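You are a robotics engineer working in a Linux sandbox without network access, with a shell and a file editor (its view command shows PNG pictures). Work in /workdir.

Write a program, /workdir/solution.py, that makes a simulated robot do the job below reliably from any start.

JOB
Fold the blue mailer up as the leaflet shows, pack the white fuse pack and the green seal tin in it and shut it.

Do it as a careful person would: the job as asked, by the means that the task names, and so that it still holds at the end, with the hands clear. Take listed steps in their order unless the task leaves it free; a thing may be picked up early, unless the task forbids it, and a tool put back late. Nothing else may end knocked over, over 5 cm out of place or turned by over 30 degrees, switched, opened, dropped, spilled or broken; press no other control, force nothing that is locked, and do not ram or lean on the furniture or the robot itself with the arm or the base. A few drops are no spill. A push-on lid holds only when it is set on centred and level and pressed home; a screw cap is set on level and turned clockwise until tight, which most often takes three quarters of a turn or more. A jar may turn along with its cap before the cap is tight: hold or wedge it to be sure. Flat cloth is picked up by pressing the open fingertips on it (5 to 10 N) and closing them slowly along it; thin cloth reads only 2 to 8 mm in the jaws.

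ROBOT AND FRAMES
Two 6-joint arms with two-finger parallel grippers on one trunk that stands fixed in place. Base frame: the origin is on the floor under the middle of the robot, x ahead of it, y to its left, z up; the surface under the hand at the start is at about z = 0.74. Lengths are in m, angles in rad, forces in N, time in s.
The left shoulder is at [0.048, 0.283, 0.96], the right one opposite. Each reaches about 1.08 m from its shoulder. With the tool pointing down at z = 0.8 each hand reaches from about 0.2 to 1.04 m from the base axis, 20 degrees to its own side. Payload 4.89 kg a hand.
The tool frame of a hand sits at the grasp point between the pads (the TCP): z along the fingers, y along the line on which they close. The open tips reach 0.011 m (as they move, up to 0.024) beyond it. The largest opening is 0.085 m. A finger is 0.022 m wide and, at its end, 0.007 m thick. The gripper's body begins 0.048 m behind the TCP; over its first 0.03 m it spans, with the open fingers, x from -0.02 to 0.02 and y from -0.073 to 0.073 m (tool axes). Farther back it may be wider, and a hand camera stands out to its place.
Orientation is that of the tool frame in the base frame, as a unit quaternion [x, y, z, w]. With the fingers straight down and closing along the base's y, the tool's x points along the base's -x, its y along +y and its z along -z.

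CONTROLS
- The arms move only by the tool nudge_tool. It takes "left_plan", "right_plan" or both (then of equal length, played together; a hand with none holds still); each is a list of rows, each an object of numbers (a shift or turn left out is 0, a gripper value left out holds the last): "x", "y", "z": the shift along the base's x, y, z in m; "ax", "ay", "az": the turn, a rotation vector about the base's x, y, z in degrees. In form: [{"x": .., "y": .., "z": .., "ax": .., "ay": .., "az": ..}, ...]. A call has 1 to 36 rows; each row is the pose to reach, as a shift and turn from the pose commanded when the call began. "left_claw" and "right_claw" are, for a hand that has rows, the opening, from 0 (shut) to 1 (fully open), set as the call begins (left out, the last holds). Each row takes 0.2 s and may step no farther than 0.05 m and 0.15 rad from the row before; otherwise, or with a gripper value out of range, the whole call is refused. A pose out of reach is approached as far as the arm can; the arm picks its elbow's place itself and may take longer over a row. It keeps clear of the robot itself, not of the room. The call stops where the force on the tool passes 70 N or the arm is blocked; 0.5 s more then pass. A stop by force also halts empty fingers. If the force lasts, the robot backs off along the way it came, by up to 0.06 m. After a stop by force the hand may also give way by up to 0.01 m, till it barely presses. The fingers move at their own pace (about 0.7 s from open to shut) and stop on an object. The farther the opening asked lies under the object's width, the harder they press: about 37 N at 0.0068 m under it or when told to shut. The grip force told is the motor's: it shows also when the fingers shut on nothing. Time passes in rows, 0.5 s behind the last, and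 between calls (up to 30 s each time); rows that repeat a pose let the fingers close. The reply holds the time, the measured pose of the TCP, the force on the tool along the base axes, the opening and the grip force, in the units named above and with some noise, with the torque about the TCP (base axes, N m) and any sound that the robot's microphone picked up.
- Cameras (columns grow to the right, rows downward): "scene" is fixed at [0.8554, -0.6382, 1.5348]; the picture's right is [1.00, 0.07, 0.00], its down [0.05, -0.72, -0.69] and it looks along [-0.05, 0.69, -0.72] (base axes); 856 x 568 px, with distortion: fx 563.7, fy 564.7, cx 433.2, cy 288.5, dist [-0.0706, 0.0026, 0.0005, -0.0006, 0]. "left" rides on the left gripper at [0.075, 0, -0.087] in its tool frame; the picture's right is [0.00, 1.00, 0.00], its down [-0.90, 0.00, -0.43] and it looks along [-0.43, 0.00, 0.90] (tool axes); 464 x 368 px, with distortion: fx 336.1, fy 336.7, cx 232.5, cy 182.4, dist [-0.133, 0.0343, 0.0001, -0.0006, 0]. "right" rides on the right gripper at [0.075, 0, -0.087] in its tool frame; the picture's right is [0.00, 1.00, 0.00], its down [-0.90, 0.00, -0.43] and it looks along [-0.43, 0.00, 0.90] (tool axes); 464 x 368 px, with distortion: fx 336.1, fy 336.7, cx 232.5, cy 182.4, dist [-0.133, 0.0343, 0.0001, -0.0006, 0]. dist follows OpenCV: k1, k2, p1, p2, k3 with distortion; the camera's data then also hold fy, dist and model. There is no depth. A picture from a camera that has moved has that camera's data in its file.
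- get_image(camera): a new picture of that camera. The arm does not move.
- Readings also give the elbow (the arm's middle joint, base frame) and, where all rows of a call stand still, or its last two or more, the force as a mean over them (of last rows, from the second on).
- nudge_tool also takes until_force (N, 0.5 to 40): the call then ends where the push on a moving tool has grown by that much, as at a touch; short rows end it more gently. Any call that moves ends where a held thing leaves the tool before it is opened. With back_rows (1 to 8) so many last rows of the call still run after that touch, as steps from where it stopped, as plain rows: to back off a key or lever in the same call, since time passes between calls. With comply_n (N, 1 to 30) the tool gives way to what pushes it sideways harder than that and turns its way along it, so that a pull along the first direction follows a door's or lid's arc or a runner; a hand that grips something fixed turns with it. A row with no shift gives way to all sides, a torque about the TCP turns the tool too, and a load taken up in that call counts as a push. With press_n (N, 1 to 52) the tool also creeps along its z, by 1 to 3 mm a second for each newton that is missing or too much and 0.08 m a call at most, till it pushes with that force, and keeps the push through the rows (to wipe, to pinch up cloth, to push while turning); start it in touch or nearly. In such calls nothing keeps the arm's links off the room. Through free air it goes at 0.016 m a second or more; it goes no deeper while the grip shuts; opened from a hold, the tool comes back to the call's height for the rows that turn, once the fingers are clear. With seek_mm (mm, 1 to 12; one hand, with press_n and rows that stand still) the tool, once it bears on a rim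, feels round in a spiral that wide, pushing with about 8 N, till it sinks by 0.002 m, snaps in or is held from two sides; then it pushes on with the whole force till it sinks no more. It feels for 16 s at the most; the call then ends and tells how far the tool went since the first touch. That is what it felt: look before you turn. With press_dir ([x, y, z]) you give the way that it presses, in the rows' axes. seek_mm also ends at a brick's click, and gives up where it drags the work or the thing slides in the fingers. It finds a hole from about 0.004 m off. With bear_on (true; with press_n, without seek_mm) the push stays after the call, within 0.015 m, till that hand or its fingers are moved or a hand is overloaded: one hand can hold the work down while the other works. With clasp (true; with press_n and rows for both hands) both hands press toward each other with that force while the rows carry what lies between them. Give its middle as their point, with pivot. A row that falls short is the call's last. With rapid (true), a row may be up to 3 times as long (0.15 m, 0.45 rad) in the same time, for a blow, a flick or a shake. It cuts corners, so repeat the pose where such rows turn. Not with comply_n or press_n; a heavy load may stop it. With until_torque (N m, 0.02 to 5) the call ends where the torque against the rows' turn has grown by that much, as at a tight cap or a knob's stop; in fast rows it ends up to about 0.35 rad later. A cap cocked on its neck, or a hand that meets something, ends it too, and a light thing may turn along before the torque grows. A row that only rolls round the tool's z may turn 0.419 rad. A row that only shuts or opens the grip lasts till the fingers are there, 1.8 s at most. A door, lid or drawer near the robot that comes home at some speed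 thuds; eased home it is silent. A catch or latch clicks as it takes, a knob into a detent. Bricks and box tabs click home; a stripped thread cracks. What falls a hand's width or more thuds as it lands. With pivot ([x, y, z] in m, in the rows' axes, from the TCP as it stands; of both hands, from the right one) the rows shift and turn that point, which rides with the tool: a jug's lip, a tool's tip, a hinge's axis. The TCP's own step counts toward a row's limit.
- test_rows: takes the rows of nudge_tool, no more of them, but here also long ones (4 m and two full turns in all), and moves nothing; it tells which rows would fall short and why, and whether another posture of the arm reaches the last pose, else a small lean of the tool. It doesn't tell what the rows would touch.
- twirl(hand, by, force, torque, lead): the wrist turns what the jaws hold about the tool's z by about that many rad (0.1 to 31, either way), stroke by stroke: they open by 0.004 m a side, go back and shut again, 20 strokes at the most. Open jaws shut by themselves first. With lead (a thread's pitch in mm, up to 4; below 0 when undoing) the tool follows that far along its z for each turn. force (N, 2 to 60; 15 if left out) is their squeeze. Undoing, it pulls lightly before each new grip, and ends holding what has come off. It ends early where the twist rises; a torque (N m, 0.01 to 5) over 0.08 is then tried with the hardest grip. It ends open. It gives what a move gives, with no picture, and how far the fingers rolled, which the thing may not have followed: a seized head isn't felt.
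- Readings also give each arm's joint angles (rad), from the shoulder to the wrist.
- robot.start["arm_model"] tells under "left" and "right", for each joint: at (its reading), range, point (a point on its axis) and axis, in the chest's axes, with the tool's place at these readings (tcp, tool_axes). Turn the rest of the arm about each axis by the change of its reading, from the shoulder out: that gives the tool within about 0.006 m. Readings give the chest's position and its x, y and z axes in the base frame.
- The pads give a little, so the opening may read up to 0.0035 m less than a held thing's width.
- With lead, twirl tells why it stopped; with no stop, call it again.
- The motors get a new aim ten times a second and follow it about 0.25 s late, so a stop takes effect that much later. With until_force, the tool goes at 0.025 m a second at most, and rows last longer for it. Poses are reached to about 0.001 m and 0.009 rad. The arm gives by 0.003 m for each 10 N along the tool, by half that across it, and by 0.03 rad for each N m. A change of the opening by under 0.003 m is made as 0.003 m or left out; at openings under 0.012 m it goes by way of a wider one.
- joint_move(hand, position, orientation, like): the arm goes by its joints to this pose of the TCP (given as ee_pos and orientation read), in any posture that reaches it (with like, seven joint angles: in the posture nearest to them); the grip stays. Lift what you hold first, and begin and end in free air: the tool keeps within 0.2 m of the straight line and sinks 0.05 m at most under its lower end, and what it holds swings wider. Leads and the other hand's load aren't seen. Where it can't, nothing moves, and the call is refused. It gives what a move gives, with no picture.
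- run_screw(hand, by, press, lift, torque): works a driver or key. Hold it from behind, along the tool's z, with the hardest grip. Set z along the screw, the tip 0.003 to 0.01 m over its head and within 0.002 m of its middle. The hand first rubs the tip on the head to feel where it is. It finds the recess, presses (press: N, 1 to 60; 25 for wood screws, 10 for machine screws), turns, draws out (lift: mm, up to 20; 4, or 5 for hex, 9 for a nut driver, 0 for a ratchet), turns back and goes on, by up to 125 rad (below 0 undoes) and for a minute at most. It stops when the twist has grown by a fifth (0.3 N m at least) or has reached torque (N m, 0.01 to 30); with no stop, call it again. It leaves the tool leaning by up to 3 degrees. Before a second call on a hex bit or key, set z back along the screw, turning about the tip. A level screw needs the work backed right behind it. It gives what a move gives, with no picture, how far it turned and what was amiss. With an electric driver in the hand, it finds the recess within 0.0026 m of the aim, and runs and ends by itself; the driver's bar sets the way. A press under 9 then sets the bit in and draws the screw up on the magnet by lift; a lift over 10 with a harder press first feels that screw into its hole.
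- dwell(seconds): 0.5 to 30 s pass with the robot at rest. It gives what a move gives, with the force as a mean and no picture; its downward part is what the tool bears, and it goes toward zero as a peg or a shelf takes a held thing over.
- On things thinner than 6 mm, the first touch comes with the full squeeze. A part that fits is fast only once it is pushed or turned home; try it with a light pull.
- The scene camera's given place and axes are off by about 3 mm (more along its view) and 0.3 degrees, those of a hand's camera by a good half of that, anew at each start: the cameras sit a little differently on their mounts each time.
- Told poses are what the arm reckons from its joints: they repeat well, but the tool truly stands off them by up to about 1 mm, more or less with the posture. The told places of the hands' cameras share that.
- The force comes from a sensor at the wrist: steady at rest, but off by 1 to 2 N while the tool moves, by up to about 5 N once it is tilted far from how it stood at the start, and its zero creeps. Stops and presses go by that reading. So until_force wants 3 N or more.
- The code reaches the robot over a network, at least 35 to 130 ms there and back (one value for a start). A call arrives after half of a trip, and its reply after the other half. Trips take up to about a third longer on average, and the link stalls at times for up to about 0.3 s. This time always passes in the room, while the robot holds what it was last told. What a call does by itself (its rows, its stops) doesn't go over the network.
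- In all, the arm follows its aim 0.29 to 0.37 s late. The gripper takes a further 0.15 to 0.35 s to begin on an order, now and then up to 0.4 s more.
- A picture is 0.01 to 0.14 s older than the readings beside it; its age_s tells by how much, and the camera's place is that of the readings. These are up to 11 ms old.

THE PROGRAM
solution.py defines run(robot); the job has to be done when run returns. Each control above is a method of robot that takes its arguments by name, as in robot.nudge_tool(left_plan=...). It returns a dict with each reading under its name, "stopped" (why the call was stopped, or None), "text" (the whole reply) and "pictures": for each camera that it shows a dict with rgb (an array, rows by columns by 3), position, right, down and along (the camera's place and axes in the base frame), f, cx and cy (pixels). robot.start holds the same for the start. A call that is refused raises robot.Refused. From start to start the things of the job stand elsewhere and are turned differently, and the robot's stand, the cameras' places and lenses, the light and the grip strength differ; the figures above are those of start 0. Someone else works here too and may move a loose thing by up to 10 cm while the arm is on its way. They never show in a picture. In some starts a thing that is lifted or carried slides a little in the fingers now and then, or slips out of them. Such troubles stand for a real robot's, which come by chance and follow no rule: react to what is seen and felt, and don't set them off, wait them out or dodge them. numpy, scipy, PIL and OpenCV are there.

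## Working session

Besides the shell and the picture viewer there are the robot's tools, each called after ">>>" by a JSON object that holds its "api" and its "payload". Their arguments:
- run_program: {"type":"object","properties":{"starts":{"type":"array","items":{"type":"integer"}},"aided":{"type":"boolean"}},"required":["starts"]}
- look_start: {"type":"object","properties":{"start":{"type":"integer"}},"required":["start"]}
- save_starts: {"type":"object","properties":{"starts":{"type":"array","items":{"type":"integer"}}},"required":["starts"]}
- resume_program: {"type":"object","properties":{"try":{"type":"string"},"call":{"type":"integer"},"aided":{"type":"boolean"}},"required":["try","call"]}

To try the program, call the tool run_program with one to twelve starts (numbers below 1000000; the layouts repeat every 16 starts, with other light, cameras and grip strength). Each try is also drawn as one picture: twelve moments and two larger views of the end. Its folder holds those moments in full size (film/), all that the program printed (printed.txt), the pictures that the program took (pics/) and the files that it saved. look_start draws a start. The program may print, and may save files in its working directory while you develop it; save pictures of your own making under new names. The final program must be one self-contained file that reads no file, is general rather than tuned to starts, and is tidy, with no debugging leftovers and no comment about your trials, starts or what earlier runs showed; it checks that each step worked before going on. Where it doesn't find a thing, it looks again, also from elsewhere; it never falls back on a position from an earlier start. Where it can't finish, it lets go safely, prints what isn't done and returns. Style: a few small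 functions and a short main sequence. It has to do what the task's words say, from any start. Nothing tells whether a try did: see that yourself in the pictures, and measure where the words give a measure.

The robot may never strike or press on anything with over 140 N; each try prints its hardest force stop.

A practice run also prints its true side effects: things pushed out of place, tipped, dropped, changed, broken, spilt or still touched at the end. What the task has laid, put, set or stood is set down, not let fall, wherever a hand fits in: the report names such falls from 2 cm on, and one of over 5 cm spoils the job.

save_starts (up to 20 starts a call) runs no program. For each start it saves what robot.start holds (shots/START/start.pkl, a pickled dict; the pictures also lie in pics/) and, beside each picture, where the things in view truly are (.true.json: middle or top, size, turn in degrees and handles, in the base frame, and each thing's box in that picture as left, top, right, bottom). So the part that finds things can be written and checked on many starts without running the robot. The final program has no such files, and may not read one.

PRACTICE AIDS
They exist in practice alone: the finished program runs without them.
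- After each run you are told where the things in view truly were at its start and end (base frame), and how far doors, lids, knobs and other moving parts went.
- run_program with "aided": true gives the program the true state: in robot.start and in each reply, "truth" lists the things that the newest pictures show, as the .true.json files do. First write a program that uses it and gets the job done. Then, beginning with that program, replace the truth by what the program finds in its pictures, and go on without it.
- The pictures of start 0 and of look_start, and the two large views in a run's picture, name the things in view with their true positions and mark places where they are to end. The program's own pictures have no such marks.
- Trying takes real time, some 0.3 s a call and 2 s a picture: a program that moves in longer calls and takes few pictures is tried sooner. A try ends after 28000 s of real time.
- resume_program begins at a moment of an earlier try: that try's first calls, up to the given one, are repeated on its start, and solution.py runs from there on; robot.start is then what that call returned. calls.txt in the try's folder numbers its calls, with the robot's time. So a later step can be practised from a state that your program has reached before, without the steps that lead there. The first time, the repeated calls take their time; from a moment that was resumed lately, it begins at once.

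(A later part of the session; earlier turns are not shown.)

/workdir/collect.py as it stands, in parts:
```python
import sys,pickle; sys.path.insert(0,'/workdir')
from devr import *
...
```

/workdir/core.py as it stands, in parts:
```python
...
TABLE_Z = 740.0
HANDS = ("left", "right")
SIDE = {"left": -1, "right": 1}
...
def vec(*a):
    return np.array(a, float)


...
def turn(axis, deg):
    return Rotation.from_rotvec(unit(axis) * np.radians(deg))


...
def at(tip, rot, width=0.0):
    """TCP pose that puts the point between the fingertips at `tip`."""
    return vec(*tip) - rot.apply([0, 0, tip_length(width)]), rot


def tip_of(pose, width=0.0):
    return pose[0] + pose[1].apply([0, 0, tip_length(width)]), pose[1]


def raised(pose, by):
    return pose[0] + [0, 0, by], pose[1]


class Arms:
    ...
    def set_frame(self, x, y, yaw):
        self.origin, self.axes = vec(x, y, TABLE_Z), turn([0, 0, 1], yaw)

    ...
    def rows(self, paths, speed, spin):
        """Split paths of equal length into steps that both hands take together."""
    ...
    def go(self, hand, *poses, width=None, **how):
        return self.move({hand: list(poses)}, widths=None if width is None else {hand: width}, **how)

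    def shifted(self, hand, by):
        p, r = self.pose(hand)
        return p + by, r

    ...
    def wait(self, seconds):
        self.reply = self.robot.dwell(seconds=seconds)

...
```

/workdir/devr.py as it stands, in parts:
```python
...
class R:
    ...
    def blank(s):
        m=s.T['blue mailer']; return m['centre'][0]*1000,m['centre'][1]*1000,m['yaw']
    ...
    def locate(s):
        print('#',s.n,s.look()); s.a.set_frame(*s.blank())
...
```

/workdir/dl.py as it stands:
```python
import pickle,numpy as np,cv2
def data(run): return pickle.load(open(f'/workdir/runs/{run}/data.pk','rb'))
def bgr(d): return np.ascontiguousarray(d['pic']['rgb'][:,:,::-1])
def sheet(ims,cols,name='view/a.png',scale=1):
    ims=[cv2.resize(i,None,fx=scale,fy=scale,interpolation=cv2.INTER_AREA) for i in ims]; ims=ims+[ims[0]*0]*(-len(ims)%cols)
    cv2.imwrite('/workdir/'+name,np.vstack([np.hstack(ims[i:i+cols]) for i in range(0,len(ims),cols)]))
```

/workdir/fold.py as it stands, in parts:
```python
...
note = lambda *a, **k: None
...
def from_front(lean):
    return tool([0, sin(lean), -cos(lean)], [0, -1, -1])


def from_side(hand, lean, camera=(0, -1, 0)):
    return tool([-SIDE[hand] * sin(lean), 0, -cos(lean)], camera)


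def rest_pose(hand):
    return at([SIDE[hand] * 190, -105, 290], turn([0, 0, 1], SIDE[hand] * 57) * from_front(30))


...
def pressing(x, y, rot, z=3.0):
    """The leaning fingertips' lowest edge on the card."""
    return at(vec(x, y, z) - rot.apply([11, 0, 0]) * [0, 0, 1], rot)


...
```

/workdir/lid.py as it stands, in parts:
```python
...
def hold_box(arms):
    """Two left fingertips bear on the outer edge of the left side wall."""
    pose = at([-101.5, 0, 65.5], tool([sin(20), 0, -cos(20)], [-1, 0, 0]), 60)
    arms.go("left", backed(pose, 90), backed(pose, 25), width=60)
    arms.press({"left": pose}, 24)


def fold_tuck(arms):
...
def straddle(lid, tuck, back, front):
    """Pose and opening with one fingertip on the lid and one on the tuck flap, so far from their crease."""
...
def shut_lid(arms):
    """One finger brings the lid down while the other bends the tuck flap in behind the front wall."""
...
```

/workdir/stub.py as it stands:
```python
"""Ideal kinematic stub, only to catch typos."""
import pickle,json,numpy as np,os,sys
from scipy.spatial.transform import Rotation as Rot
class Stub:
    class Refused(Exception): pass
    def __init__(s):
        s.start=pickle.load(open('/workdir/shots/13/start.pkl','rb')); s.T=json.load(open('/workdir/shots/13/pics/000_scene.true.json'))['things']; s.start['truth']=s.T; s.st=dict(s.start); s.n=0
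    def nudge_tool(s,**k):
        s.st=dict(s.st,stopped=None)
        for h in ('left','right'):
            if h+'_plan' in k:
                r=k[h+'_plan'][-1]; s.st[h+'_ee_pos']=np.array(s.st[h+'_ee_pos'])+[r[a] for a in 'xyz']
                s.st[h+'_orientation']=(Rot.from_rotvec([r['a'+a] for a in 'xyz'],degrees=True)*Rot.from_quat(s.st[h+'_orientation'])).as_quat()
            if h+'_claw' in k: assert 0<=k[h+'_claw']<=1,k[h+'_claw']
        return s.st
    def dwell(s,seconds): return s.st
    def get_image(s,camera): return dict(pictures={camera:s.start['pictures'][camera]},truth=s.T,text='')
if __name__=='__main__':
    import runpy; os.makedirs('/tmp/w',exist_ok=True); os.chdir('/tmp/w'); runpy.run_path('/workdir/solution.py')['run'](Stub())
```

```bash
cd /workdir
cat > solution.py <<'E'
import sys; sys.path.insert(0,'/workdir')
from devr import *
from fold import *
from lid import *
def ok(r,hand,poses,x):
    a=r.a; a.set_frame(x,0,-90); p0,r0=a.aim[hand]; rows=[]
    for p,q in poses:
        s=np.r_[(a.origin+a.axes.apply(p)-p0)/1000,(a.axes*q*r0.inv()).as_rotvec(degrees=True)]; rows.append(dict(zip(("x","y","z","ax","ay","az"),s.tolist())))
    o=r.r.test_rows(**{hand+'_plan':rows}); return o
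def limit(r,tag,hand,*poses):
    lo,hi=520,640
    for _ in range(6):
        m=(lo+hi)/2; o=ok(r,hand,poses,m); bad='short' in o['text'] and 'short by' in o['text']
        if bad: lo=m
        else: hi=m
    print(tag,round(hi),end='; ')
def run(robot):
    r=R(robot,looks=True,cams=('scene',)); a=r.a
    r.locate(); b=r.blank()
    try:
        print(ok(r,'right',[at([38,-108,-26],from_front(55))],590)['text'][:300]); print(ok(r,'right',[at([38,-108,-26],from_front(55))],650)['text'][:200])
        for az in (0,15,30):
            for lean in (55,48):
                limit(r,f'front az{az} l{lean}','right',at([38,-108,-26],turn([0,0,1],az)*from_front(lean)))
            limit(r,f'steep az{az}','right',at([38,-137,-24],turn([0,0,1],az)*from_front(40)))
        limit(r,'seesaw','left',pressing(30,-91,from_front(58),-11)); limit(r,'hold','left',pressing(30,2,from_front(65)))
        for h in HANDS:
            g=SIDE[h]; sc=turn([0,0,1],-g*35)*from_side(h,62); limit(r,'scoop'+h,h,at([g*250,-95,40],sc)); limit(r,'scoop2',h,at([g*240,-75,-8],sc))
            limit(r,'ear',h,at([g*205,-20,60],turn([0,0,1],-g*10)*from_side(h,52)),at([g*95,-30,18],turn([0,0,1],g*25)*from_side(h,52))); limit(r,'rest',h,rest_pose(h))
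        print()
    except Exception as e: print('EXC',repr(e))
    a.set_frame(*b); hold_box(a); r.note('held'); fold_tuck(a); shut_lid(a)
E
```

```text
(no output)
```

>>> {"api": "resume_program", "payload": {"try": "033_start0", "call": 321, "aided": true}}

```text
start 0: the program ran to its end; ended at 688 s after 164 calls; force stops 0; side effects: none; picture: runs/035_start0/film.png
truly, at the start (base frame, m): blue mailer middle [0.848, 0.099, 0.741], turned 125.0 degrees; white fuse pack middle [0.86, 0.373, 0.749], turned 157.0 degrees; blue mailer inside top [0.844, 0.097, 0.743], turned 125.0 degrees; green seal tin middle [0.828, -0.282, 0.749], turned -148.0 degrees; blue mailer left lid wing middle [0.762, -0.094, 0.741], turned to 0.0 degrees (shut 90.0, open 0.0); blue mailer tuck flap middle [0.63, -0.051, 0.741], turned to -0.0 degrees (shut 90.0, open 0.0); blue mailer right back ear middle [0.706, 0.148, 0.741], turned to 0.0 degrees (shut 90.0, open 0.0); blue mailer right inner wall middle [0.735, 0.263, 0.741], turned to 0.0 degrees (shut 90.0, open 0.0); blue mailer right lid wing middle [0.637, 0.088, 0.741], turned to 0.0 degrees (shut 90.0, open 0.0); blue mailer right wall top middle [0.754, 0.235, 0.741], turned to 0.0 degrees (shut 90.0, open 0.0); blue mailer right outer wall middle [0.774, 0.206, 0.741], turned to -0.0 degrees (shut 90.0, open 0.0); blue mailer lid middle [0.7, -0.003, 0.741], turned to -0.0 degrees (shut 90.0, open 0.0); blue mailer left back ear middle [0.843, -0.052, 0.741], turned to 0.0 degrees (shut 90.0, open 0.0); blue mailer back wall middle [0.773, 0.047, 0.741], turned to -0.0 degrees (shut 90.0, open 0.0); blue mailer right front ear middle [0.853, 0.249, 0.741], turned to -0.0 degrees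 (shut 90.0, open 0.0); blue mailer left inner wall middle [0.961, -0.065, 0.741], turned to 0.0 degrees (shut 90.0, open 0.0)
truly, at the end (base frame, m): blue mailer middle [0.735, 0.002, 0.741], turned -90.0 degrees; white fuse pack middle [0.735, 0.052, 0.752], turned -179.0 degrees; blue mailer inside top [0.739, 0.002, 0.743], turned -90.0 degrees; blue mailer left wall top middle [0.734, 0.097, 0.805], turned to 81.0 degrees (shut 90.0, open 0.0); blue mailer right wall top middle [0.735, -0.094, 0.805], turned to 81.5 degrees (shut 90.0, open 0.0); blue mailer left front ear middle [0.701, 0.097, 0.772], turned to 89.5 degrees (shut 90.0, open 0.0); blue mailer right front ear middle [0.702, -0.094, 0.772], turned to 89.5 degrees (shut 90.0, open 0.0); blue mailer left lid wing middle [0.735, 0.089, 0.779], turned to 89.1 degrees (shut 90.0, open 0.0); blue mailer right lid wing middle [0.735, -0.086, 0.779], turned to 89.1 degrees (shut 90.0, open 0.0); blue mailer left outer wall middle [0.734, 0.1, 0.773], turned to 89.6 degrees (shut 90.0, open 0.0); blue mailer right outer wall middle [0.735, -0.097, 0.773], turned to 89.6 degrees (shut 90.0, open 0.0); blue mailer left inner wall middle [0.734, 0.093, 0.775], turned to 98.2 degrees (shut 90.0, open 0.0); blue mailer right inner wall middle [0.735, -0.09, 0.775], turned to 97.8 degrees (shut 90.0, open 0.0); blue mailer left back ear middle [0.767, 0.097, 0.771], turned to 89.5 degrees (shut 90.0, open 0.0); blue mailer right back ear middle [0.767, -0.093, 0.771], turned to 89.5 degrees (shut 90.0, open 0.0); blue mailer lid middle [0.735, 0.002, 0.802], turned to 91.1 degrees (shut 90.0, open 0.0)
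truly, parts that move: blue mailer left lid wing turns from 90 (shut) to 0 (open) degrees: 0 at the start, 0 to 150.8 on the way, 89.1 at the end; blue mailer tuck flap turns from 90 (shut) to 0 (open) degrees: -0 at the start, -0 to 114.3 on the way, 88.4 at the end; blue mailer right back ear turns from 90 (shut) to 0 (open) degrees: 0 at the start, -33.7 to 156.7 on the way, 89.5 at the end; blue mailer right inner wall turns from 90 (shut) to 0 (open) degrees: 0 at the start, 0 to 110.5 on the way, 97.8 at the end; blue mailer right lid wing turns from 90 (shut) to 0 (open) degrees: 0 at the start, 0 to 149.2 on the way, 89.1 at the end; blue mailer right wall top turns from 90 (shut) to 0 (open) degrees: 0 at the start, 0 to 99.5 on the way, 81.5 at the end; blue mailer right outer wall turns from 90 (shut) to 0 (open) degrees: -0 at the start, -0 to 90.4 on the way, 89.6 at the end; blue mailer lid turns from 90 (shut) to 0 (open) degrees: -0 at the start, -9.7 to 91.2 on the way, 91.1 at the end
# 0 Li=98 Lw=88 Lt=81 Ri=98 Rw=87 Rt=81 box(733.0, 2.0, -90.0) t0
right hand would fall short: row 1 (row 1: the arm would meet the robot's body; short by 0.009 m and 0.017 rad; no clear posture reaches the last pose from here; it does with the tool turned by [-0.105, 0.192, -0.157] rad about the base axes)
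every row is in reach
front az0 l55 595; front az0 l48 578; steep az0 522; front az15 l55 584; front az15 l48 572; steep az15 522; front az30 l55 563; front az30 l48 556; steep az30 529; seesaw 578; hold 522; scoopleft 563; scoop2 572; ear 522; rest 522; scoopright 563; scoop2 572; ear 522; rest 522; 
7 held l[ 0 -3 23] r[-1  0  0] B=90 F=90 Li=98 Lw=88 Lt=81 Rw=87 Rt=81 box(733.0, 2.0, -90.0) t0
12 tuck taken l[ 0 -3 23] r[-1 -1  0] B=90 F=90 Li=98 Lw=88 Lt=81 Rw=87 Rt=81 box(733.0, 2.0, -90.0) t0
14 tuck 100 l[-1 -3 23] r[-1 -3  3] B=87 F=90 Li=98 Lw=88 Lt=81 lid=-4 Rw=87 Rt=81 tuck=98 box(734.0, 2.0, -90.0) t0
17 lid 55 l[-1 -3 22] r[ 1 -4  7] F=90 Li=98 Lw=88 Lt=81 lid=51 Rw=88 Rt=81 tuck=37 box(734.0, 2.0, -90.0) t0
21 tuck l[-1 -3 23] r[-2  0  1] B=89 F=90 Li=98 Lw=88 Lt=81 lid=24 Rw=87 Rt=81 tuck=52 box(734.0, 2.0, -90.0) t0
24 (28, 62) l[-1 -3 22] r[-1 -1  1] B=90 F=90 Li=98 Lw=88 Lt=81 lid=27 Rw=87 Rt=81 tuck=63 box(734.0, 2.0, -90.0) t0
26 (38, 70) l[-1 -3 22] r[0 0 2] B=91 F=90 Li=98 Lw=88 Lt=81 lid=37 Rw=87 Rt=81 tuck=70 box(734.0, 2.0, -90.0) t0
28 (48, 82) l[-1 -3 22] r[-1 -1  3] B=91 F=90 Li=98 Lw=88 Lt=81 lid=46 Rw=88 Rt=81 tuck=83 box(734.0, 2.0, -90.0) t0
30 (52, 98) l[-1 -2 22] r[-1 -3  4] B=91 F=90 Li=98 Lw=89 Lt=81 lid=51 Rw=88 Rt=81 tuck=98 box(734.0, 2.0, -90.0) t0
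32 (54, 116) l[-1 -3 22] r[ 0 -4  4] B=90 F=90 Li=98 Lw=89 Lt=81 lid=53 Rw=88 Rt=81 tuck=114 box(734.0, 2.0, -90.0) t0
34 62 l[-1 -2 22] r[-1 -2  4] F=90 Li=98 Lw=89 Lt=81 lid=61 Rw=88 Rt=81 tuck=114 box(734.0, 2.0, -90.0) t0
36 69 l[-1 -2 22] r[-1 -3  4] F=90 Li=98 Lw=89 Lt=81 lid=68 Rw=88 Rt=81 tuck=114 box(734.0, 2.0, -90.0) t0
   (resumed)
39 74 l[-2 -3 24] r[0 0 2] F=89 Li=98 Lw=89 Lt=81 lid=72 Rw=89 Rt=81 tuck=102 box(734.0, 2.0, -90.0) t0
41 shut l[-2 -3 24] r[ 0 -1  4] F=89 Li=98 Lw=89 Lt=81 lid=91 Rw=89 Rt=82 tuck=88 box(734.0, 2.0, -90.0) t0
   (resumed)
47 lid l[ 0 -1 -1] r[-2  0  0] Li=98 Lw=89 Lt=81 Ri=98 Rw=89 Rt=82 box(735.0, 2.0, -90.0) t0
```

```bash
cd /workdir
python3 - <<'E'
for r,n0 in (('033_start0',321),('035_start0',321)):
    L=[l.split() for l in open(f'/workdir/runs/{r}/calls.txt')]; L=[l for l in L if l[0].isdigit() and int(l[0])>=n0]
    t=float(L[0][1]); out=[]
    for l in L[1:]:
        if l[3] in('nudge_tool','dwell'): out.append(f"{l[0]}:{float(l[1])-t:.1f}")
        t=float(l[1])
    print(r,' '.join(out))
E
ls runs/033_start0/film; head -3 runs/033_start0/calls.txt
```

```text
033_start0 322:2.3 323:0.9 324:1.6 325:1.8 326:0.9 327:2.4 328:3.1 329:1.5 330:2.3 331:4.8 332:3.5 333:5.9 334:1.9 335:1.9 336:2.3 337:3.8 338:2.0 339:1.7 340:1.7 341:1.8 342:1.6 343:1.9 344:1.3 345:2.3 346:1.5 347:2.1 348:2.7 349:10.6 350:1.5 351:1.5 352:2.5
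035_start0 439:2.1 440:1.1 441:1.5 442:1.8 443:0.9 444:0.9 446:3.2 447:3.1 448:1.5 449:2.4 451:4.7 453:3.5 454:5.9 456:1.9 457:2.4 458:1.3 460:3.9 461:1.3 463:2.7 465:2.4 467:1.8 469:1.9 471:1.6 473:1.6 475:2.1 476:1.7 478:2.7 480:10.5 481:1.5 482:1.7 483:1.8 484:2.7
00_0s.png
01_23s.png
02_50s.png
03_78s.png
04_109s.png
05_143s.png
06_218s.png
07_272s.png
08_340s.png
09_422s.png
10_552s.png
11_680s.png
1 1.5 s nudge_tool
2 1.6 s get_image
3 1.6 s get_image
```

View /workdir/runs/033_start0/film.png

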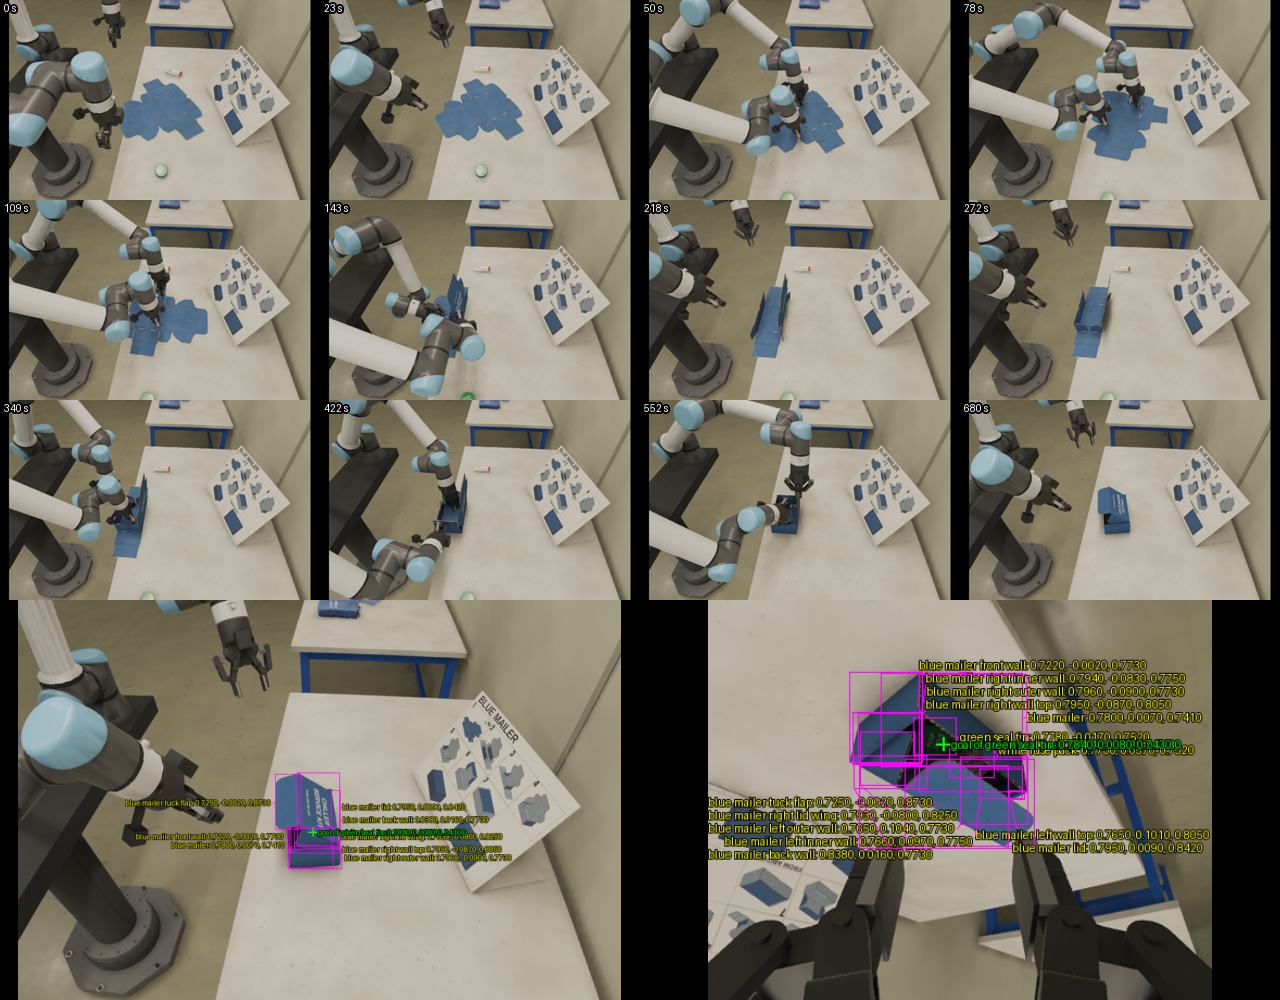

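```bash
cd /workdir; cat > solution.py <<'E'
import sys; sys.path.insert(0,'/workdir')
from devr import *
from fold import *
from lid import *
def run(robot):
    print(robot.start['text'][:200])
    r=R(robot,looks=True,cams=('scene',)); a=r.a
    a.set_frame(733,2,-90); r.note('resumed'); print(tip_of(a.pose('right'),30)[0],a.width('right'))
    pose, width = straddle(28, 62, 12, 46)
    a.go("right", a.shifted("right", [0, 0, 60]), raised(pose, 50), raised(pose, 12), width=width); r.note('over')
E
```

```text
(no output)
```

>>> {"api": "resume_program", "payload": {"try": "033_start0", "call": 336, "aided": true}}

```text
start 0: the program ran to its end; ended at 643 s after 3 calls; force stops 0; side effects: kit box lid is still touched; kit box flap is still touched; kit box left roll is still touched; picture: runs/036_start0/film.png
truly, at the start (base frame, m): blue mailer middle [0.848, 0.099, 0.741], turned 125.0 degrees; white fuse pack middle [0.86, 0.373, 0.749], turned 157.0 degrees; blue mailer inside top [0.844, 0.097, 0.743], turned 125.0 degrees; green seal tin middle [0.828, -0.282, 0.749], turned -148.0 degrees; blue mailer left lid wing middle [0.762, -0.094, 0.741], turned to 0.0 degrees (shut 90.0, open 0.0); blue mailer tuck flap middle [0.63, -0.051, 0.741], turned to -0.0 degrees (shut 90.0, open 0.0); blue mailer right back ear middle [0.706, 0.148, 0.741], turned to 0.0 degrees (shut 90.0, open 0.0); blue mailer right inner wall middle [0.735, 0.263, 0.741], turned to 0.0 degrees (shut 90.0, open 0.0); blue mailer right lid wing middle [0.637, 0.088, 0.741], turned to 0.0 degrees (shut 90.0, open 0.0); blue mailer right wall top middle [0.754, 0.235, 0.741], turned to 0.0 degrees (shut 90.0, open 0.0); blue mailer right outer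 wall middle [0.774, 0.206, 0.741], turned to -0.0 degrees (shut 90.0, open 0.0); blue mailer lid middle [0.7, -0.003, 0.741], turned to -0.0 degrees (shut 90.0, open 0.0); blue mailer left back ear middle [0.843, -0.052, 0.741], turned to 0.0 degrees (shut 90.0, open 0.0); blue mailer back wall middle [0.773, 0.047, 0.741], turned to -0.0 degrees (shut 90.0, open 0.0); blue mailer right front ear middle [0.853, 0.249, 0.741], turned to -0.0 degrees (shut 90.0, open 0.0); blue mailer left inner wall middle [0.961, -0.065, 0.741], turned to 0.0 degrees (shut 90.0, open 0.0)
truly, at the end (base frame, m): blue mailer middle [0.734, 0.002, 0.741], turned -90.0 degrees; white fuse pack middle [0.734, 0.053, 0.752], turned -179.0 degrees; blue mailer inside top [0.738, 0.002, 0.743], turned -90.0 degrees; green seal tin middle [0.732, -0.022, 0.752], turned -151.0 degrees; blue mailer tuck flap middle [0.718, 0.002, 0.914], turned to 55.4 degrees (shut 90.0, open 0.0); blue mailer left wall top middle [0.734, 0.097, 0.805], turned to 80.9 degrees (shut 90.0, open 0.0); blue mailer left lid wing middle [0.748, 0.09, 0.848], turned to 88.2 degrees (shut 90.0, open 0.0); blue mailer left outer wall middle [0.734, 0.1, 0.773], turned to 90.1 degrees (shut 90.0, open 0.0); blue mailer left inner wall middle [0.734, 0.093, 0.775], turned to 98.4 degrees (shut 90.0, open 0.0); blue mailer lid middle [0.769, 0.002, 0.857], turned to 24.5 degrees (shut 90.0, open 0.0); blue mailer right lid wing middle [0.748, -0.086, 0.848], turned to 87.2 degrees (shut 90.0, open 0.0); blue mailer back wall middle [0.793, 0.002, 0.773], turned to 90.0 degrees (shut 90.0, open 0.0); blue mailer front wall middle [0.675, 0.002, 0.773], turned to 89.6 degrees (shut 90.0, open 0.0); blue mailer right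 wall top middle [0.734, -0.093, 0.805], turned to 81.2 degrees (shut 90.0, open 0.0); blue mailer right inner wall middle [0.734, -0.089, 0.775], turned to 98.1 degrees (shut 90.0, open 0.0); blue mailer right outer wall middle [0.734, -0.096, 0.773], turned to 89.6 degrees (shut 90.0, open 0.0)
truly, parts that move: blue mailer left lid wing turns from 90 (shut) to 0 (open) degrees: 0 at the start, 0 to 88.5 on the way, 88.2 at the end; blue mailer tuck flap turns from 90 (shut) to 0 (open) degrees: -0 at the start, -0 to 98.2 on the way, 55.4 at the end; blue mailer right back ear turns from 90 (shut) to 0 (open) degrees: 0 at the start, 0 to 0 on the way, 0 at the end; blue mailer right inner wall turns from 90 (shut) to 0 (open) degrees: 0 at the start, 0 to 98.2 on the way, 98.1 at the end; blue mailer right lid wing turns from 90 (shut) to 0 (open) degrees: 0 at the start, 0 to 88.1 on the way, 87.2 at the end; blue mailer right wall top turns from 90 (shut) to 0 (open) degrees: 0 at the start, 0 to 81.2 on the way, 81.2 at the end; blue mailer right outer wall turns from 90 (shut) to 0 (open) degrees: -0 at the start, -0 to 89.6 on the way, 89.6 at the end; blue mailer lid turns from 90 (shut) to 0 (open) degrees: -0 at the start, -4.3 to 50.5 on the way, 24.5 at the end
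clock: 639.0
left_ee_pos: [0.7341, 0.1099, 0.8211]
left_orientation: [0.696, 0.695, -0.126, 0.128]
left_contact_force: [-1.9, 0.7, 18.9]
left_moment: [-0.32, 0.1, -0.01]
left_grip_width: 0.0612
left_f
0 resumed l[-1 -2 19] r[-1  0  1] B=90 F=90 Li=98 Lw=88 Lt=81 lid=24 Ri=98 Rw=87 Rt=81 tuck=52 box(734.0, 2.0, -90.0) t0
[ 39.6 -68.2 181. ] 29.9
2 over l[-1 -2 19] r[-1  0  1] B=90 F=90 Li=98 Lw=88 Lt=81 lid=24 Ri=98 Rw=87 Rt=81 tuck=55 box(734.0, 2.0, -90.0) t0
```

```bash
cd /workdir; cat > solution.py <<'E'
import sys; sys.path.insert(0,'/workdir')
from devr import *
def run(robot):
    print(robot.start['stopped'])
    r=R(robot,looks=True,cams=('scene',)); a=r.a
    a.set_frame(733,2,-90); r.note('resumed'); print([(tip_of(a.pose(h),a.width(h))[0],a.width(h)) for h in HANDS])
E
python3 -c "
from lid import *
for k in ((28, 62, 12, 46), (38, 70, 15, 44), (48, 82, 21, 42), (52, 98, 28, 39), (54, 116, 32, 36),(62,116,32,36),(69,116,32,36)):
    p,w=straddle(*k); print(k,tip_of(p,w)[0].round(),round(w,1),p[1].apply([0,0,1]).round(2))"
```

```text
(28, 62, 12, 46) [  0. -13. 162.] 54.2 [ 0.   -0.21 -0.98]
(38, 70, 15, 44) [  0. -26. 143.] 52.7 [ 0.    0.02 -1.  ]
(48, 82, 21, 42) [  0. -33. 122.] 51.4 [ 0.    0.25 -0.97]
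(52, 98, 28, 39) [  0. -29. 111.] 47.0 [ 0.    0.36 -0.93]
(54, 116, 32, 36) [  0. -23. 106.] 38.7 [ 0.    0.45 -0.89]
(62, 116, 32, 36) [  0. -28.  94.] 38.7 [ 0.    0.57 -0.82]
(69, 116, 32, 36) [  0. -31.  83.] 38.7 [ 0.    0.67 -0.74]
```

>>> {"api": "resume_program", "payload": {"try": "033_start0", "call": 342, "aided": true}}

```text
start 0: the program crashed; ended at 652 s after 1 calls; force stops 0; side effects: kit box flap is still touched; kit box left dust is still touched; kit box left roll is still touched; picture: runs/037_start0/film.png
truly, at the start (base frame, m): blue mailer middle [0.848, 0.099, 0.741], turned 125.0 degrees; white fuse pack middle [0.86, 0.373, 0.749], turned 157.0 degrees; blue mailer inside top [0.844, 0.097, 0.743], turned 125.0 degrees; green seal tin middle [0.828, -0.282, 0.749], turned -148.0 degrees; blue mailer left lid wing middle [0.762, -0.094, 0.741], turned to 0.0 degrees (shut 90.0, open 0.0); blue mailer tuck flap middle [0.63, -0.051, 0.741], turned to -0.0 degrees (shut 90.0, open 0.0); blue mailer right back ear middle [0.706, 0.148, 0.741], turned to 0.0 degrees (shut 90.0, open 0.0); blue mailer right inner wall middle [0.735, 0.263, 0.741], turned to 0.0 degrees (shut 90.0, open 0.0); blue mailer right lid wing middle [0.637, 0.088, 0.741], turned to 0.0 degrees (shut 90.0, open 0.0); blue mailer right wall top middle [0.754, 0.235, 0.741], turned to 0.0 degrees (shut 90.0, open 0.0); blue mailer right outer wall middle [0.774, 0.206, 0.741], turned to -0.0 degrees (shut 90.0, open 0.0); blue mailer lid middle [0.7, -0.003, 0.741], turned to -0.0 degrees (shut 90.0, open 0.0); blue mailer left back ear middle [0.843, -0.052, 0.741], turned to 0.0 degrees (shut 90.0, open 0.0); blue mailer back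 wall middle [0.773, 0.047, 0.741], turned to -0.0 degrees (shut 90.0, open 0.0); blue mailer right front ear middle [0.853, 0.249, 0.741], turned to -0.0 degrees (shut 90.0, open 0.0); blue mailer left inner wall middle [0.961, -0.065, 0.741], turned to 0.0 degrees (shut 90.0, open 0.0)
truly, at the end (base frame, m): blue mailer middle [0.778, 0.008, 0.741], turned -82.0 degrees; green seal tin middle [0.776, -0.017, 0.752], turned -142.0 degrees; blue mailer tuck flap middle [0.718, -0.001, 0.856], turned to 55.3 degrees (shut 90.0, open 0.0); blue mailer left wall top middle [0.764, 0.102, 0.805], turned to 81.0 degrees (shut 90.0, open 0.0); blue mailer left lid wing middle [0.765, 0.094, 0.816], turned to 89.1 degrees (shut 90.0, open 0.0); blue mailer left outer wall middle [0.764, 0.105, 0.773], turned to 89.6 degrees (shut 90.0, open 0.0); blue mailer left inner wall middle [0.765, 0.098, 0.775], turned to 98.2 degrees (shut 90.0, open 0.0); blue mailer lid middle [0.791, 0.01, 0.836], turned to 59.4 degrees (shut 90.0, open 0.0); blue mailer front wall middle [0.719, -0.001, 0.773], turned to 89.6 degrees (shut 90.0, open 0.0); blue mailer right lid wing middle [0.791, -0.079, 0.816], turned to 88.2 degrees (shut 90.0, open 0.0); blue mailer right wall top middle [0.792, -0.087, 0.805], turned to 81.2 degrees (shut 90.0, open 0.0); blue mailer back wall middle [0.838, 0.016, 0.773], turned to 87.8 degrees (shut 90.0, open 0.0); blue mailer right front ear middle [0.759, -0.091, 0.772], turned to 89.5 degrees (shut 90.0, open 0.0); blue mailer right inner wall middle [0.791, -0.083, 0.775], turned to 98.1 degrees (shut 90.0, open 0.0); blue mailer right outer wall middle [0.792, -0.09, 0.773], turned to 89.6 degrees (shut 90.0, open 0.0)
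truly, parts that move: blue mailer left lid wing turns from 90 (shut) to 0 (open) degrees: 0 at the start, 0 to 89.1 on the way, 89.1 at the end; blue mailer tuck flap turns from 90 (shut) to 0 (open) degrees: -0 at the start, -0 to 55.3 on the way, 55.3 at the end; blue mailer right back ear turns from 90 (shut) to 0 (open) degrees: 0 at the start, 0 to 0 on the way, 0 at the end; blue mailer right inner wall turns from 90 (shut) to 0 (open) degrees: 0 at the start, 0 to 98.1 on the way, 98.1 at the end; blue mailer right lid wing turns from 90 (shut) to 0 (open) degrees: 0 at the start, 0 to 88.3 on the way, 88.2 at the end; blue mailer right wall top turns from 90 (shut) to 0 (open) degrees: 0 at the start, 0 to 81.2 on the way, 81.2 at the end; blue mailer right outer wall turns from 90 (shut) to 0 (open) degrees: -0 at the start, -0 to 89.6 on the way, 89.6 at the end; blue mailer lid turns from 90 (shut) to 0 (open) degrees: -0 at the start, -0 to 63.7 on the way, 59.4 at the end
stopped in row 2 (left hand): the held thing left the tool; the commanded pose is now the measured one
0 resumed l[-1  0  4] r[ 1 -3  4] B=88 F=90 Li=98 Lw=89 Lt=81 lid=60 Ri=98 Rw=88 Rt=81 tuck=55 box(778.0, 8.0, -82.0) t0
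Traceback (most recent call last):
  File "solution.py", line 6, in run
    a.set_frame(733,2,-90); r.note('resumed'); print([(tip_of(a.pose(h),a.width(h))[0],a.width(h)) for h in HANDS])
                                                                                                            ^^^^^
NameError: name 'HANDS' is not defined
```

```bash
cd /workdir; cat > solution.py <<'E'
import sys; sys.path.insert(0,'/workdir')
from devr import *
from lid import *
def run(robot):
    print(robot.start['stopped'])
    r=R(robot,looks=True,cams=('scene',)); a=r.a
    a.set_frame(733,2,-90); r.note('resumed'); print([(tip_of(a.pose(h),a.width(h))[0],a.width(h)) for h in HANDS])
    for k in range(3): a.wait(.5); r.note('wait')
    for key in ((38, 70, 15, 44), (48, 82, 21, 42)):
        pose, width = straddle(*key)
        a.go("right", pose, width=width, speed=30, spin=20); r.note(str(key))
E
python3 stub.py | tail -1
```

```text
11 (48, 82, 21, 42) l[0 0 0] r[0 0 0]  box(750.0, -7.0, -93.0) t0
```

>>> {"api": "resume_program", "payload": {"try": "033_start0", "call": 338, "aided": true}}

```text
start 0: the program ran to its end; ended at 656 s after 13 calls; force stops 0; side effects: kit box flap is still touched; kit box left dust is still touched; kit box left roll is still touched; picture: runs/038_start0/film.png
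truly, at the start (base frame, m): blue mailer middle [0.848, 0.099, 0.741], turned 125.0 degrees; white fuse pack middle [0.86, 0.373, 0.749], turned 157.0 degrees; blue mailer inside top [0.844, 0.097, 0.743], turned 125.0 degrees; green seal tin middle [0.828, -0.282, 0.749], turned -148.0 degrees; blue mailer left lid wing middle [0.762, -0.094, 0.741], turned to 0.0 degrees (shut 90.0, open 0.0); blue mailer tuck flap middle [0.63, -0.051, 0.741], turned to -0.0 degrees (shut 90.0, open 0.0); blue mailer right back ear middle [0.706, 0.148, 0.741], turned to 0.0 degrees (shut 90.0, open 0.0); blue mailer right inner wall middle [0.735, 0.263, 0.741], turned to 0.0 degrees (shut 90.0, open 0.0); blue mailer right lid wing middle [0.637, 0.088, 0.741], turned to 0.0 degrees (shut 90.0, open 0.0); blue mailer right wall top middle [0.754, 0.235, 0.741], turned to 0.0 degrees (shut 90.0, open 0.0); blue mailer right outer wall middle [0.774, 0.206, 0.741], turned to -0.0 degrees (shut 90.0, open 0.0); blue mailer lid middle [0.7, -0.003, 0.741], turned to -0.0 degrees (shut 90.0, open 0.0); blue mailer left back ear middle [0.843, -0.052, 0.741], turned to 0.0 degrees (shut 90.0, open 0.0); blue mailer back wall middle [0.773, 0.047, 0.741], turned to -0.0 degrees (shut 90.0, open 0.0); blue mailer right front ear middle [0.853, 0.249, 0.741], turned to -0.0 degrees (shut 90.0, open 0.0); blue mailer left inner wall middle [0.961, -0.065, 0.741], turned to 0.0 degrees (shut 90.0, open 0.0)
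truly, at the end (base frame, m): blue mailer middle [0.774, 0.005, 0.741], turned -85.0 degrees; green seal tin middle [0.769, -0.019, 0.752], turned -146.0 degrees; blue mailer tuck flap middle [0.713, 0.0, 0.864], turned to 51.5 degrees (shut 90.0, open 0.0); blue mailer left lid wing middle [0.764, 0.091, 0.819], turned to 91.3 degrees (shut 90.0, open 0.0); blue mailer left wall top middle [0.766, 0.1, 0.805], turned to 81.3 degrees (shut 90.0, open 0.0); blue mailer left outer wall middle [0.766, 0.103, 0.773], turned to 89.6 degrees (shut 90.0, open 0.0); blue mailer left inner wall middle [0.766, 0.096, 0.775], turned to 98.0 degrees (shut 90.0, open 0.0); blue mailer lid middle [0.786, 0.006, 0.838], turned to 53.5 degrees (shut 90.0, open 0.0); blue mailer front wall middle [0.715, 0.0, 0.773], turned to 89.6 degrees (shut 90.0, open 0.0); blue mailer right lid wing middle [0.779, -0.082, 0.819], turned to 88.2 degrees (shut 90.0, open 0.0); blue mailer back wall middle [0.833, 0.01, 0.773], turned to 90.8 degrees (shut 90.0, open 0.0); blue mailer right wall top middle [0.783, -0.09, 0.805], turned to 81.5 degrees (shut 90.0, open 0.0); blue mailer right front ear middle [0.75, -0.092, 0.772], turned to 89.5 degrees (shut 90.0, open 0.0); blue mailer right inner wall middle [0.782, -0.086, 0.775], turned to 97.7 degrees (shut 90.0, open 0.0); blue mailer right outer wall middle [0.783, -0.093, 0.773], turned to 89.6 degrees (shut 90.0, open 0.0)
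truly, parts that move: blue mailer left lid wing turns from 90 (shut) to 0 (open) degrees: 0 at the start, 0 to 91.4 on the way, 91.3 at the end; blue mailer tuck flap turns from 90 (shut) to 0 (open) degrees: -0 at the start, -0 to 51.8 on the way, 51.5 at the end; blue mailer right back ear turns from 90 (shut) to 0 (open) degrees: 0 at the start, 0 to 0 on the way, 0 at the end; blue mailer right inner wall turns from 90 (shut) to 0 (open) degrees: 0 at the start, 0 to 98.1 on the way, 97.7 at the end; blue mailer right lid wing turns from 90 (shut) to 0 (open) degrees: 0 at the start, 0 to 88.2 on the way, 88.2 at the end; blue mailer right wall top turns from 90 (shut) to 0 (open) degrees: 0 at the start, 0 to 81.5 on the way, 81.5 at the end; blue mailer right outer wall turns from 90 (shut) to 0 (open) degrees: -0 at the start, -0 to 89.6 on the way, 89.6 at the end; blue mailer lid turns from 90 (shut) to 0 (open) degrees: -0 at the start, -0 to 60.5 on the way, 53.5 at the end
None
0 resumed l[-1 -1 18] r[ 2 -9 18] B=84 F=90 Li=98 Lw=88 Lt=81 lid=34 Ri=98 Rw=87 Rt=81 tuck=49 box(734.0, 2.0, -90.0) t0
[(array([-101.3,    1. ,   63.3]), 61.199999999999996), (array([  0.2, -14.2, 170.9]), 58.0)]
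2 wait l[-1 -1 18] r[ 2 -9 18] B=84 F=90 Li=98 Lw=88 Lt=81 lid=34 Ri=98 Rw=87 Rt=81 tuck=49 box(734.0, 2.0, -90.0) t0
4 wait l[-1 -1 17] r[ 2 -9 18] B=84 F=90 Li=98 Lw=88 Lt=81 lid=34 Ri=98 Rw=87 Rt=81 tuck=49 box(735.0, 2.0, -90.0) t0
6 wait l[-1 -1 17] r[ 2 -9 18] B=84 F=90 Li=98 Lw=88 Lt=81 lid=34 Ri=98 Rw=87 Rt=81 tuck=49 box(735.0, 2.0, -90.0) t0
8 (38, 70, 15, 44) l[-3  5 15] r[  6 -20  24] B=84 F=90 Li=98 Lw=89 Lt=81 lid=51 Ri=98 Rw=88 Rt=81 tuck=47 box(743.0, 3.0, -88.0) t1
   (resumed)
   (resumed)
12 (48, 82, 21, 42) l[ 0 -1  3] r[-1  0  1] B=91 F=90 Li=98 Lw=91 Lt=81 lid=54 Ri=98 Rw=88 Rt=82 tuck=52 box(774.0, 5.0, -85.0) t0
```

```bash
cd /workdir
python3 -c "
from dl import *
D=data('033_start0')
sheet([bgr(D[i]) for i in (22,23,24,25,26,27,30,31,34,35,38,39,50,51,54,55)],4,scale=.8)
"
```

```text
(no output)
```

View /workdir/view/a.png

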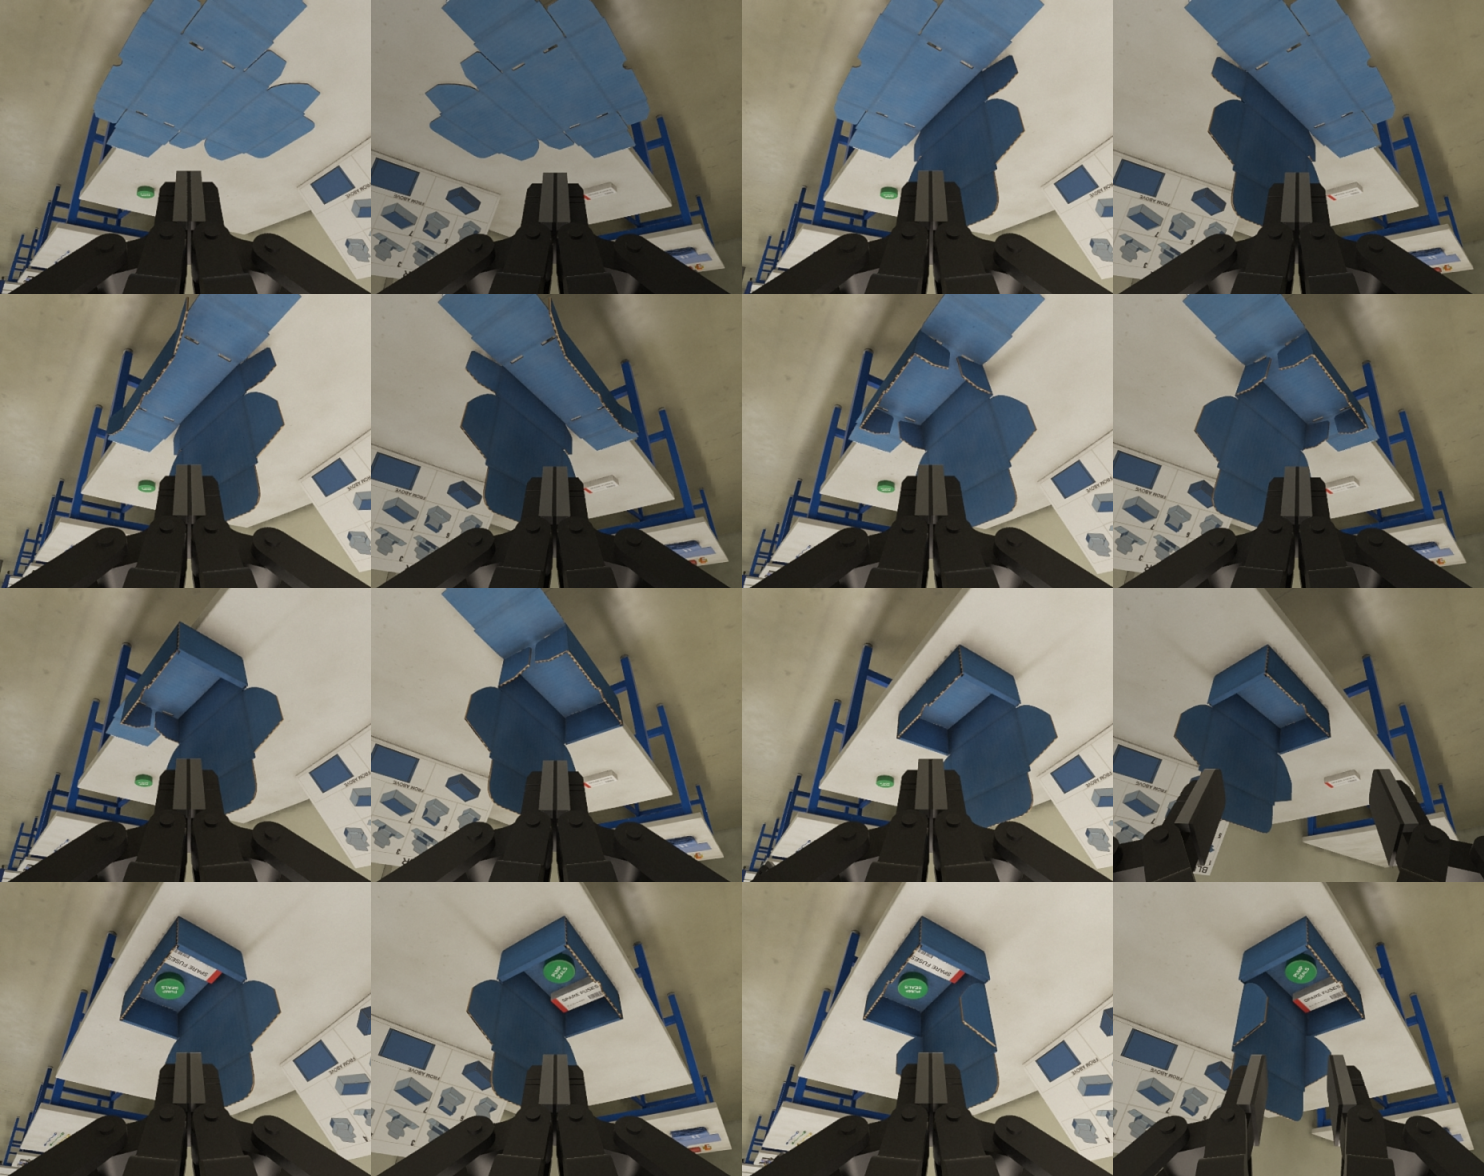

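```bash
cd /workdir; cat > eyes.py <<'E'
import cv2
from core import *


class View:
    """One picture, without distortion and with the table made white. Points are in mm, heights above the table."""

    def __init__(self, picture):
        matrix = np.array([[picture["f"], 0, picture["cx"]], [0, picture["fy"], picture["cy"]], [0, 0, 1]])
        rgb = cv2.undistort(np.float32(picture["rgb"]), matrix, vec(*picture["dist"]))
        pale = rgb.min(2)
        self.rgb = rgb / np.median(rgb[pale >= np.percentile(pale, 85)], 0)
        self.eye = 1000 * vec(*picture["position"]) - [0, 0, TABLE_Z]
        self.lens = matrix @ [picture["right"], picture["down"], picture["along"]]
        rows, columns = np.indices(pale.shape)
        across, down = (columns - picture["cx"]) / picture["f"], (rows - picture["cy"]) / picture["fy"]
        self.past_shut_fingers = (down < 0.28) & ((down < 0.07) | (abs(across) > 0.16))

    def project(self, points):
        seen = (points - self.eye) @ self.lens.T
        return seen[..., :2] / np.maximum(seen[..., 2:], 1)

    def sample(self, image, points, outside=0.0):
        return cv2.remap(np.float32(image), np.float32(self.project(points)), None, cv2.INTER_LINEAR, borderValue=[outside] * 4)


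def grid(xs, ys, height=0.0):
    return np.stack(np.broadcast_arrays(xs[:, None], ys[None, :], height), -1)
E
cat > mailer.py <<'E'
from eyes import *


def box(x0, x1, y0, y1):
    return [(x0, y0), (x1, y0), (x1, y1), (x0, y1)]


def mailer_panels():
    """The flat blank: for each panel its parent, a point on their crease, the crease's axis and its outline."""
    panels = {"base": (None, (0, 0), (1, 0), box(-98.3, 98.3, -59, 59)),
              "front wall": ("base", (0, -59), (-1, 0), box(-95, 95, -121.5, -59)),
              "back wall": ("base", (0, 59), (1, 0), box(-95, 95, 59, 122)),
              "lid": ("back wall", (0, 122), (1, 0), box(-87, 87, 122, 236.7)),
              "tuck flap": ("lid", (0, 236.7), (1, 0), [(-82, 236.7), (82, 236.7), (82, 274), (76, 286), (64, 292),
                                                        (-64, 292), (-76, 286), (-82, 274)])}
    ear = [(95, 62.7), (146, 63.5), (149, 67), (149, 103), (124, 117.5), (95, 119)]
    wing = [(87, 125), (100, 128), (110, 135), (128, 155), (140.5, 173), (140.5, 210), (87, 229)]
    for side, g in SIDE.items():
        for name, parent, outline in (("front ear", "front wall", np.multiply(ear, (1, -1))), ("back ear", "back wall", ear),
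                                      ("outer wall", "base", box(98.3, 161.3, -59.5, 59.5)),
                                      ("wall top", side + " outer wall", box(161.3, 168.2, -55.5, 55.5)),
                                      ("inner wall", side + " wall top", box(168.2, 228.5, -54, 54)), ("lid wing", "lid", wing)):
            panels[f"{side} {name}"] = parent, (g * outline[0][0], 0), (0, -g), np.multiply(outline, (g, 1))
    return {name: (parent, vec(*point, 0), vec(*axis, 0), np.pad(np.float64(outline), ((0, 0), (0, 1))))
            for name, (parent, point, axis, outline) in panels.items()}


PANELS = mailer_panels()
POSE = ["x", "y", "yaw"]


def faces(state):
    """Corners and normal of every panel, lowest first. `state` holds the pose and the angles of the creases."""
    frames = {None: (turn([0, 0, 1], state["yaw"]).as_matrix(), vec(state["x"], state["y"], 1.5))}
    placed = []
    for name, (parent, point, axis, outline) in PANELS.items():
        above, origin = frames[parent]
        axes = above @ cv2.Rodrigues(axis * np.radians(state.get(name, 0)))[0]
        frames[name] = axes, origin + (above - axes) @ point
        placed.append((frames[name][1] + outline @ axes.T, axes[:, 2]))
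    return sorted(placed, key=lambda face: face[0][:, 2].mean())


def mailer_tones(view):
    """Two layers: how blue each pixel is, and whether it is the darker blue of an upright panel."""
    red, green, blue = np.moveaxis(view.rgb, 2, 0)
    card = np.clip((blue - red) / (blue + red + 0.1) / 0.15 - 0.5, 0, 1) * (green - red > 0.3 * (blue - red))
    card = cv2.morphologyEx(np.float32(card), cv2.MORPH_CLOSE, np.ones((3, 3)))
    return np.dstack([card, card * np.clip((0.75 - blue) / 0.2, 0, 1) * 0.6])


def drawn_tones(view, placed):
    picture = np.zeros((*view.rgb.shape[:2], 2), np.uint8)
    for corners, normal in placed:
        normal = normal * np.sign((view.eye - corners[0]) @ normal)
        pixels = np.clip(view.project(corners + 1.5 * normal), -2000, 2000)
        cv2.fillPoly(picture, [np.int32(pixels * 16)], (250, 150 * np.clip(1.3 - 1.5 * normal[2], 0, 1)), cv2.LINE_AA, 4)
    return np.float32(picture) / 250
E
cat > vt.py <<'E'
from dl import *; from mailer import *
np.set_printoptions(precision=1,suppress=True,linewidth=200)
def truth(*ds):
    K=ds[-1]['known']; m=K['blue mailer']; s=dict(x=m['centre'][0]*1000,y=m['centre'][1]*1000,yaw=m['yaw'])
    for n,t in K.items():
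        if 'now' in t: s[n[12:]]=t['now']
    return s
def show(v,s):
    o=mailer_tones(v); d=drawn_tones(v,faces(s)); w=v.past_shut_fingers[...,None]
    a=np.clip(v.rgb[:,:,::-1]*220,0,255).astype(np.uint8)
    e=(d-o)*w; b=np.dstack([128+127*e[...,1]/.6,128+0*e[...,0]-40*o[...,0],128+127*e[...,0]]).clip(0,255).astype(np.uint8)
    return a,b
E
python3 -c "
from vt import *
ims=[]
for r,I in (('033_start0',(22,27,30,50)),('033_start9',(4,22,26,52))):
    D=data(r); P=[show(View(D[i]['pic']),truth(D[i])) for i in I]; ims+=[p[0] for p in P]+[p[1] for p in P]
sheet(ims,4,scale=.75)
"
```

```text
(no output)
```

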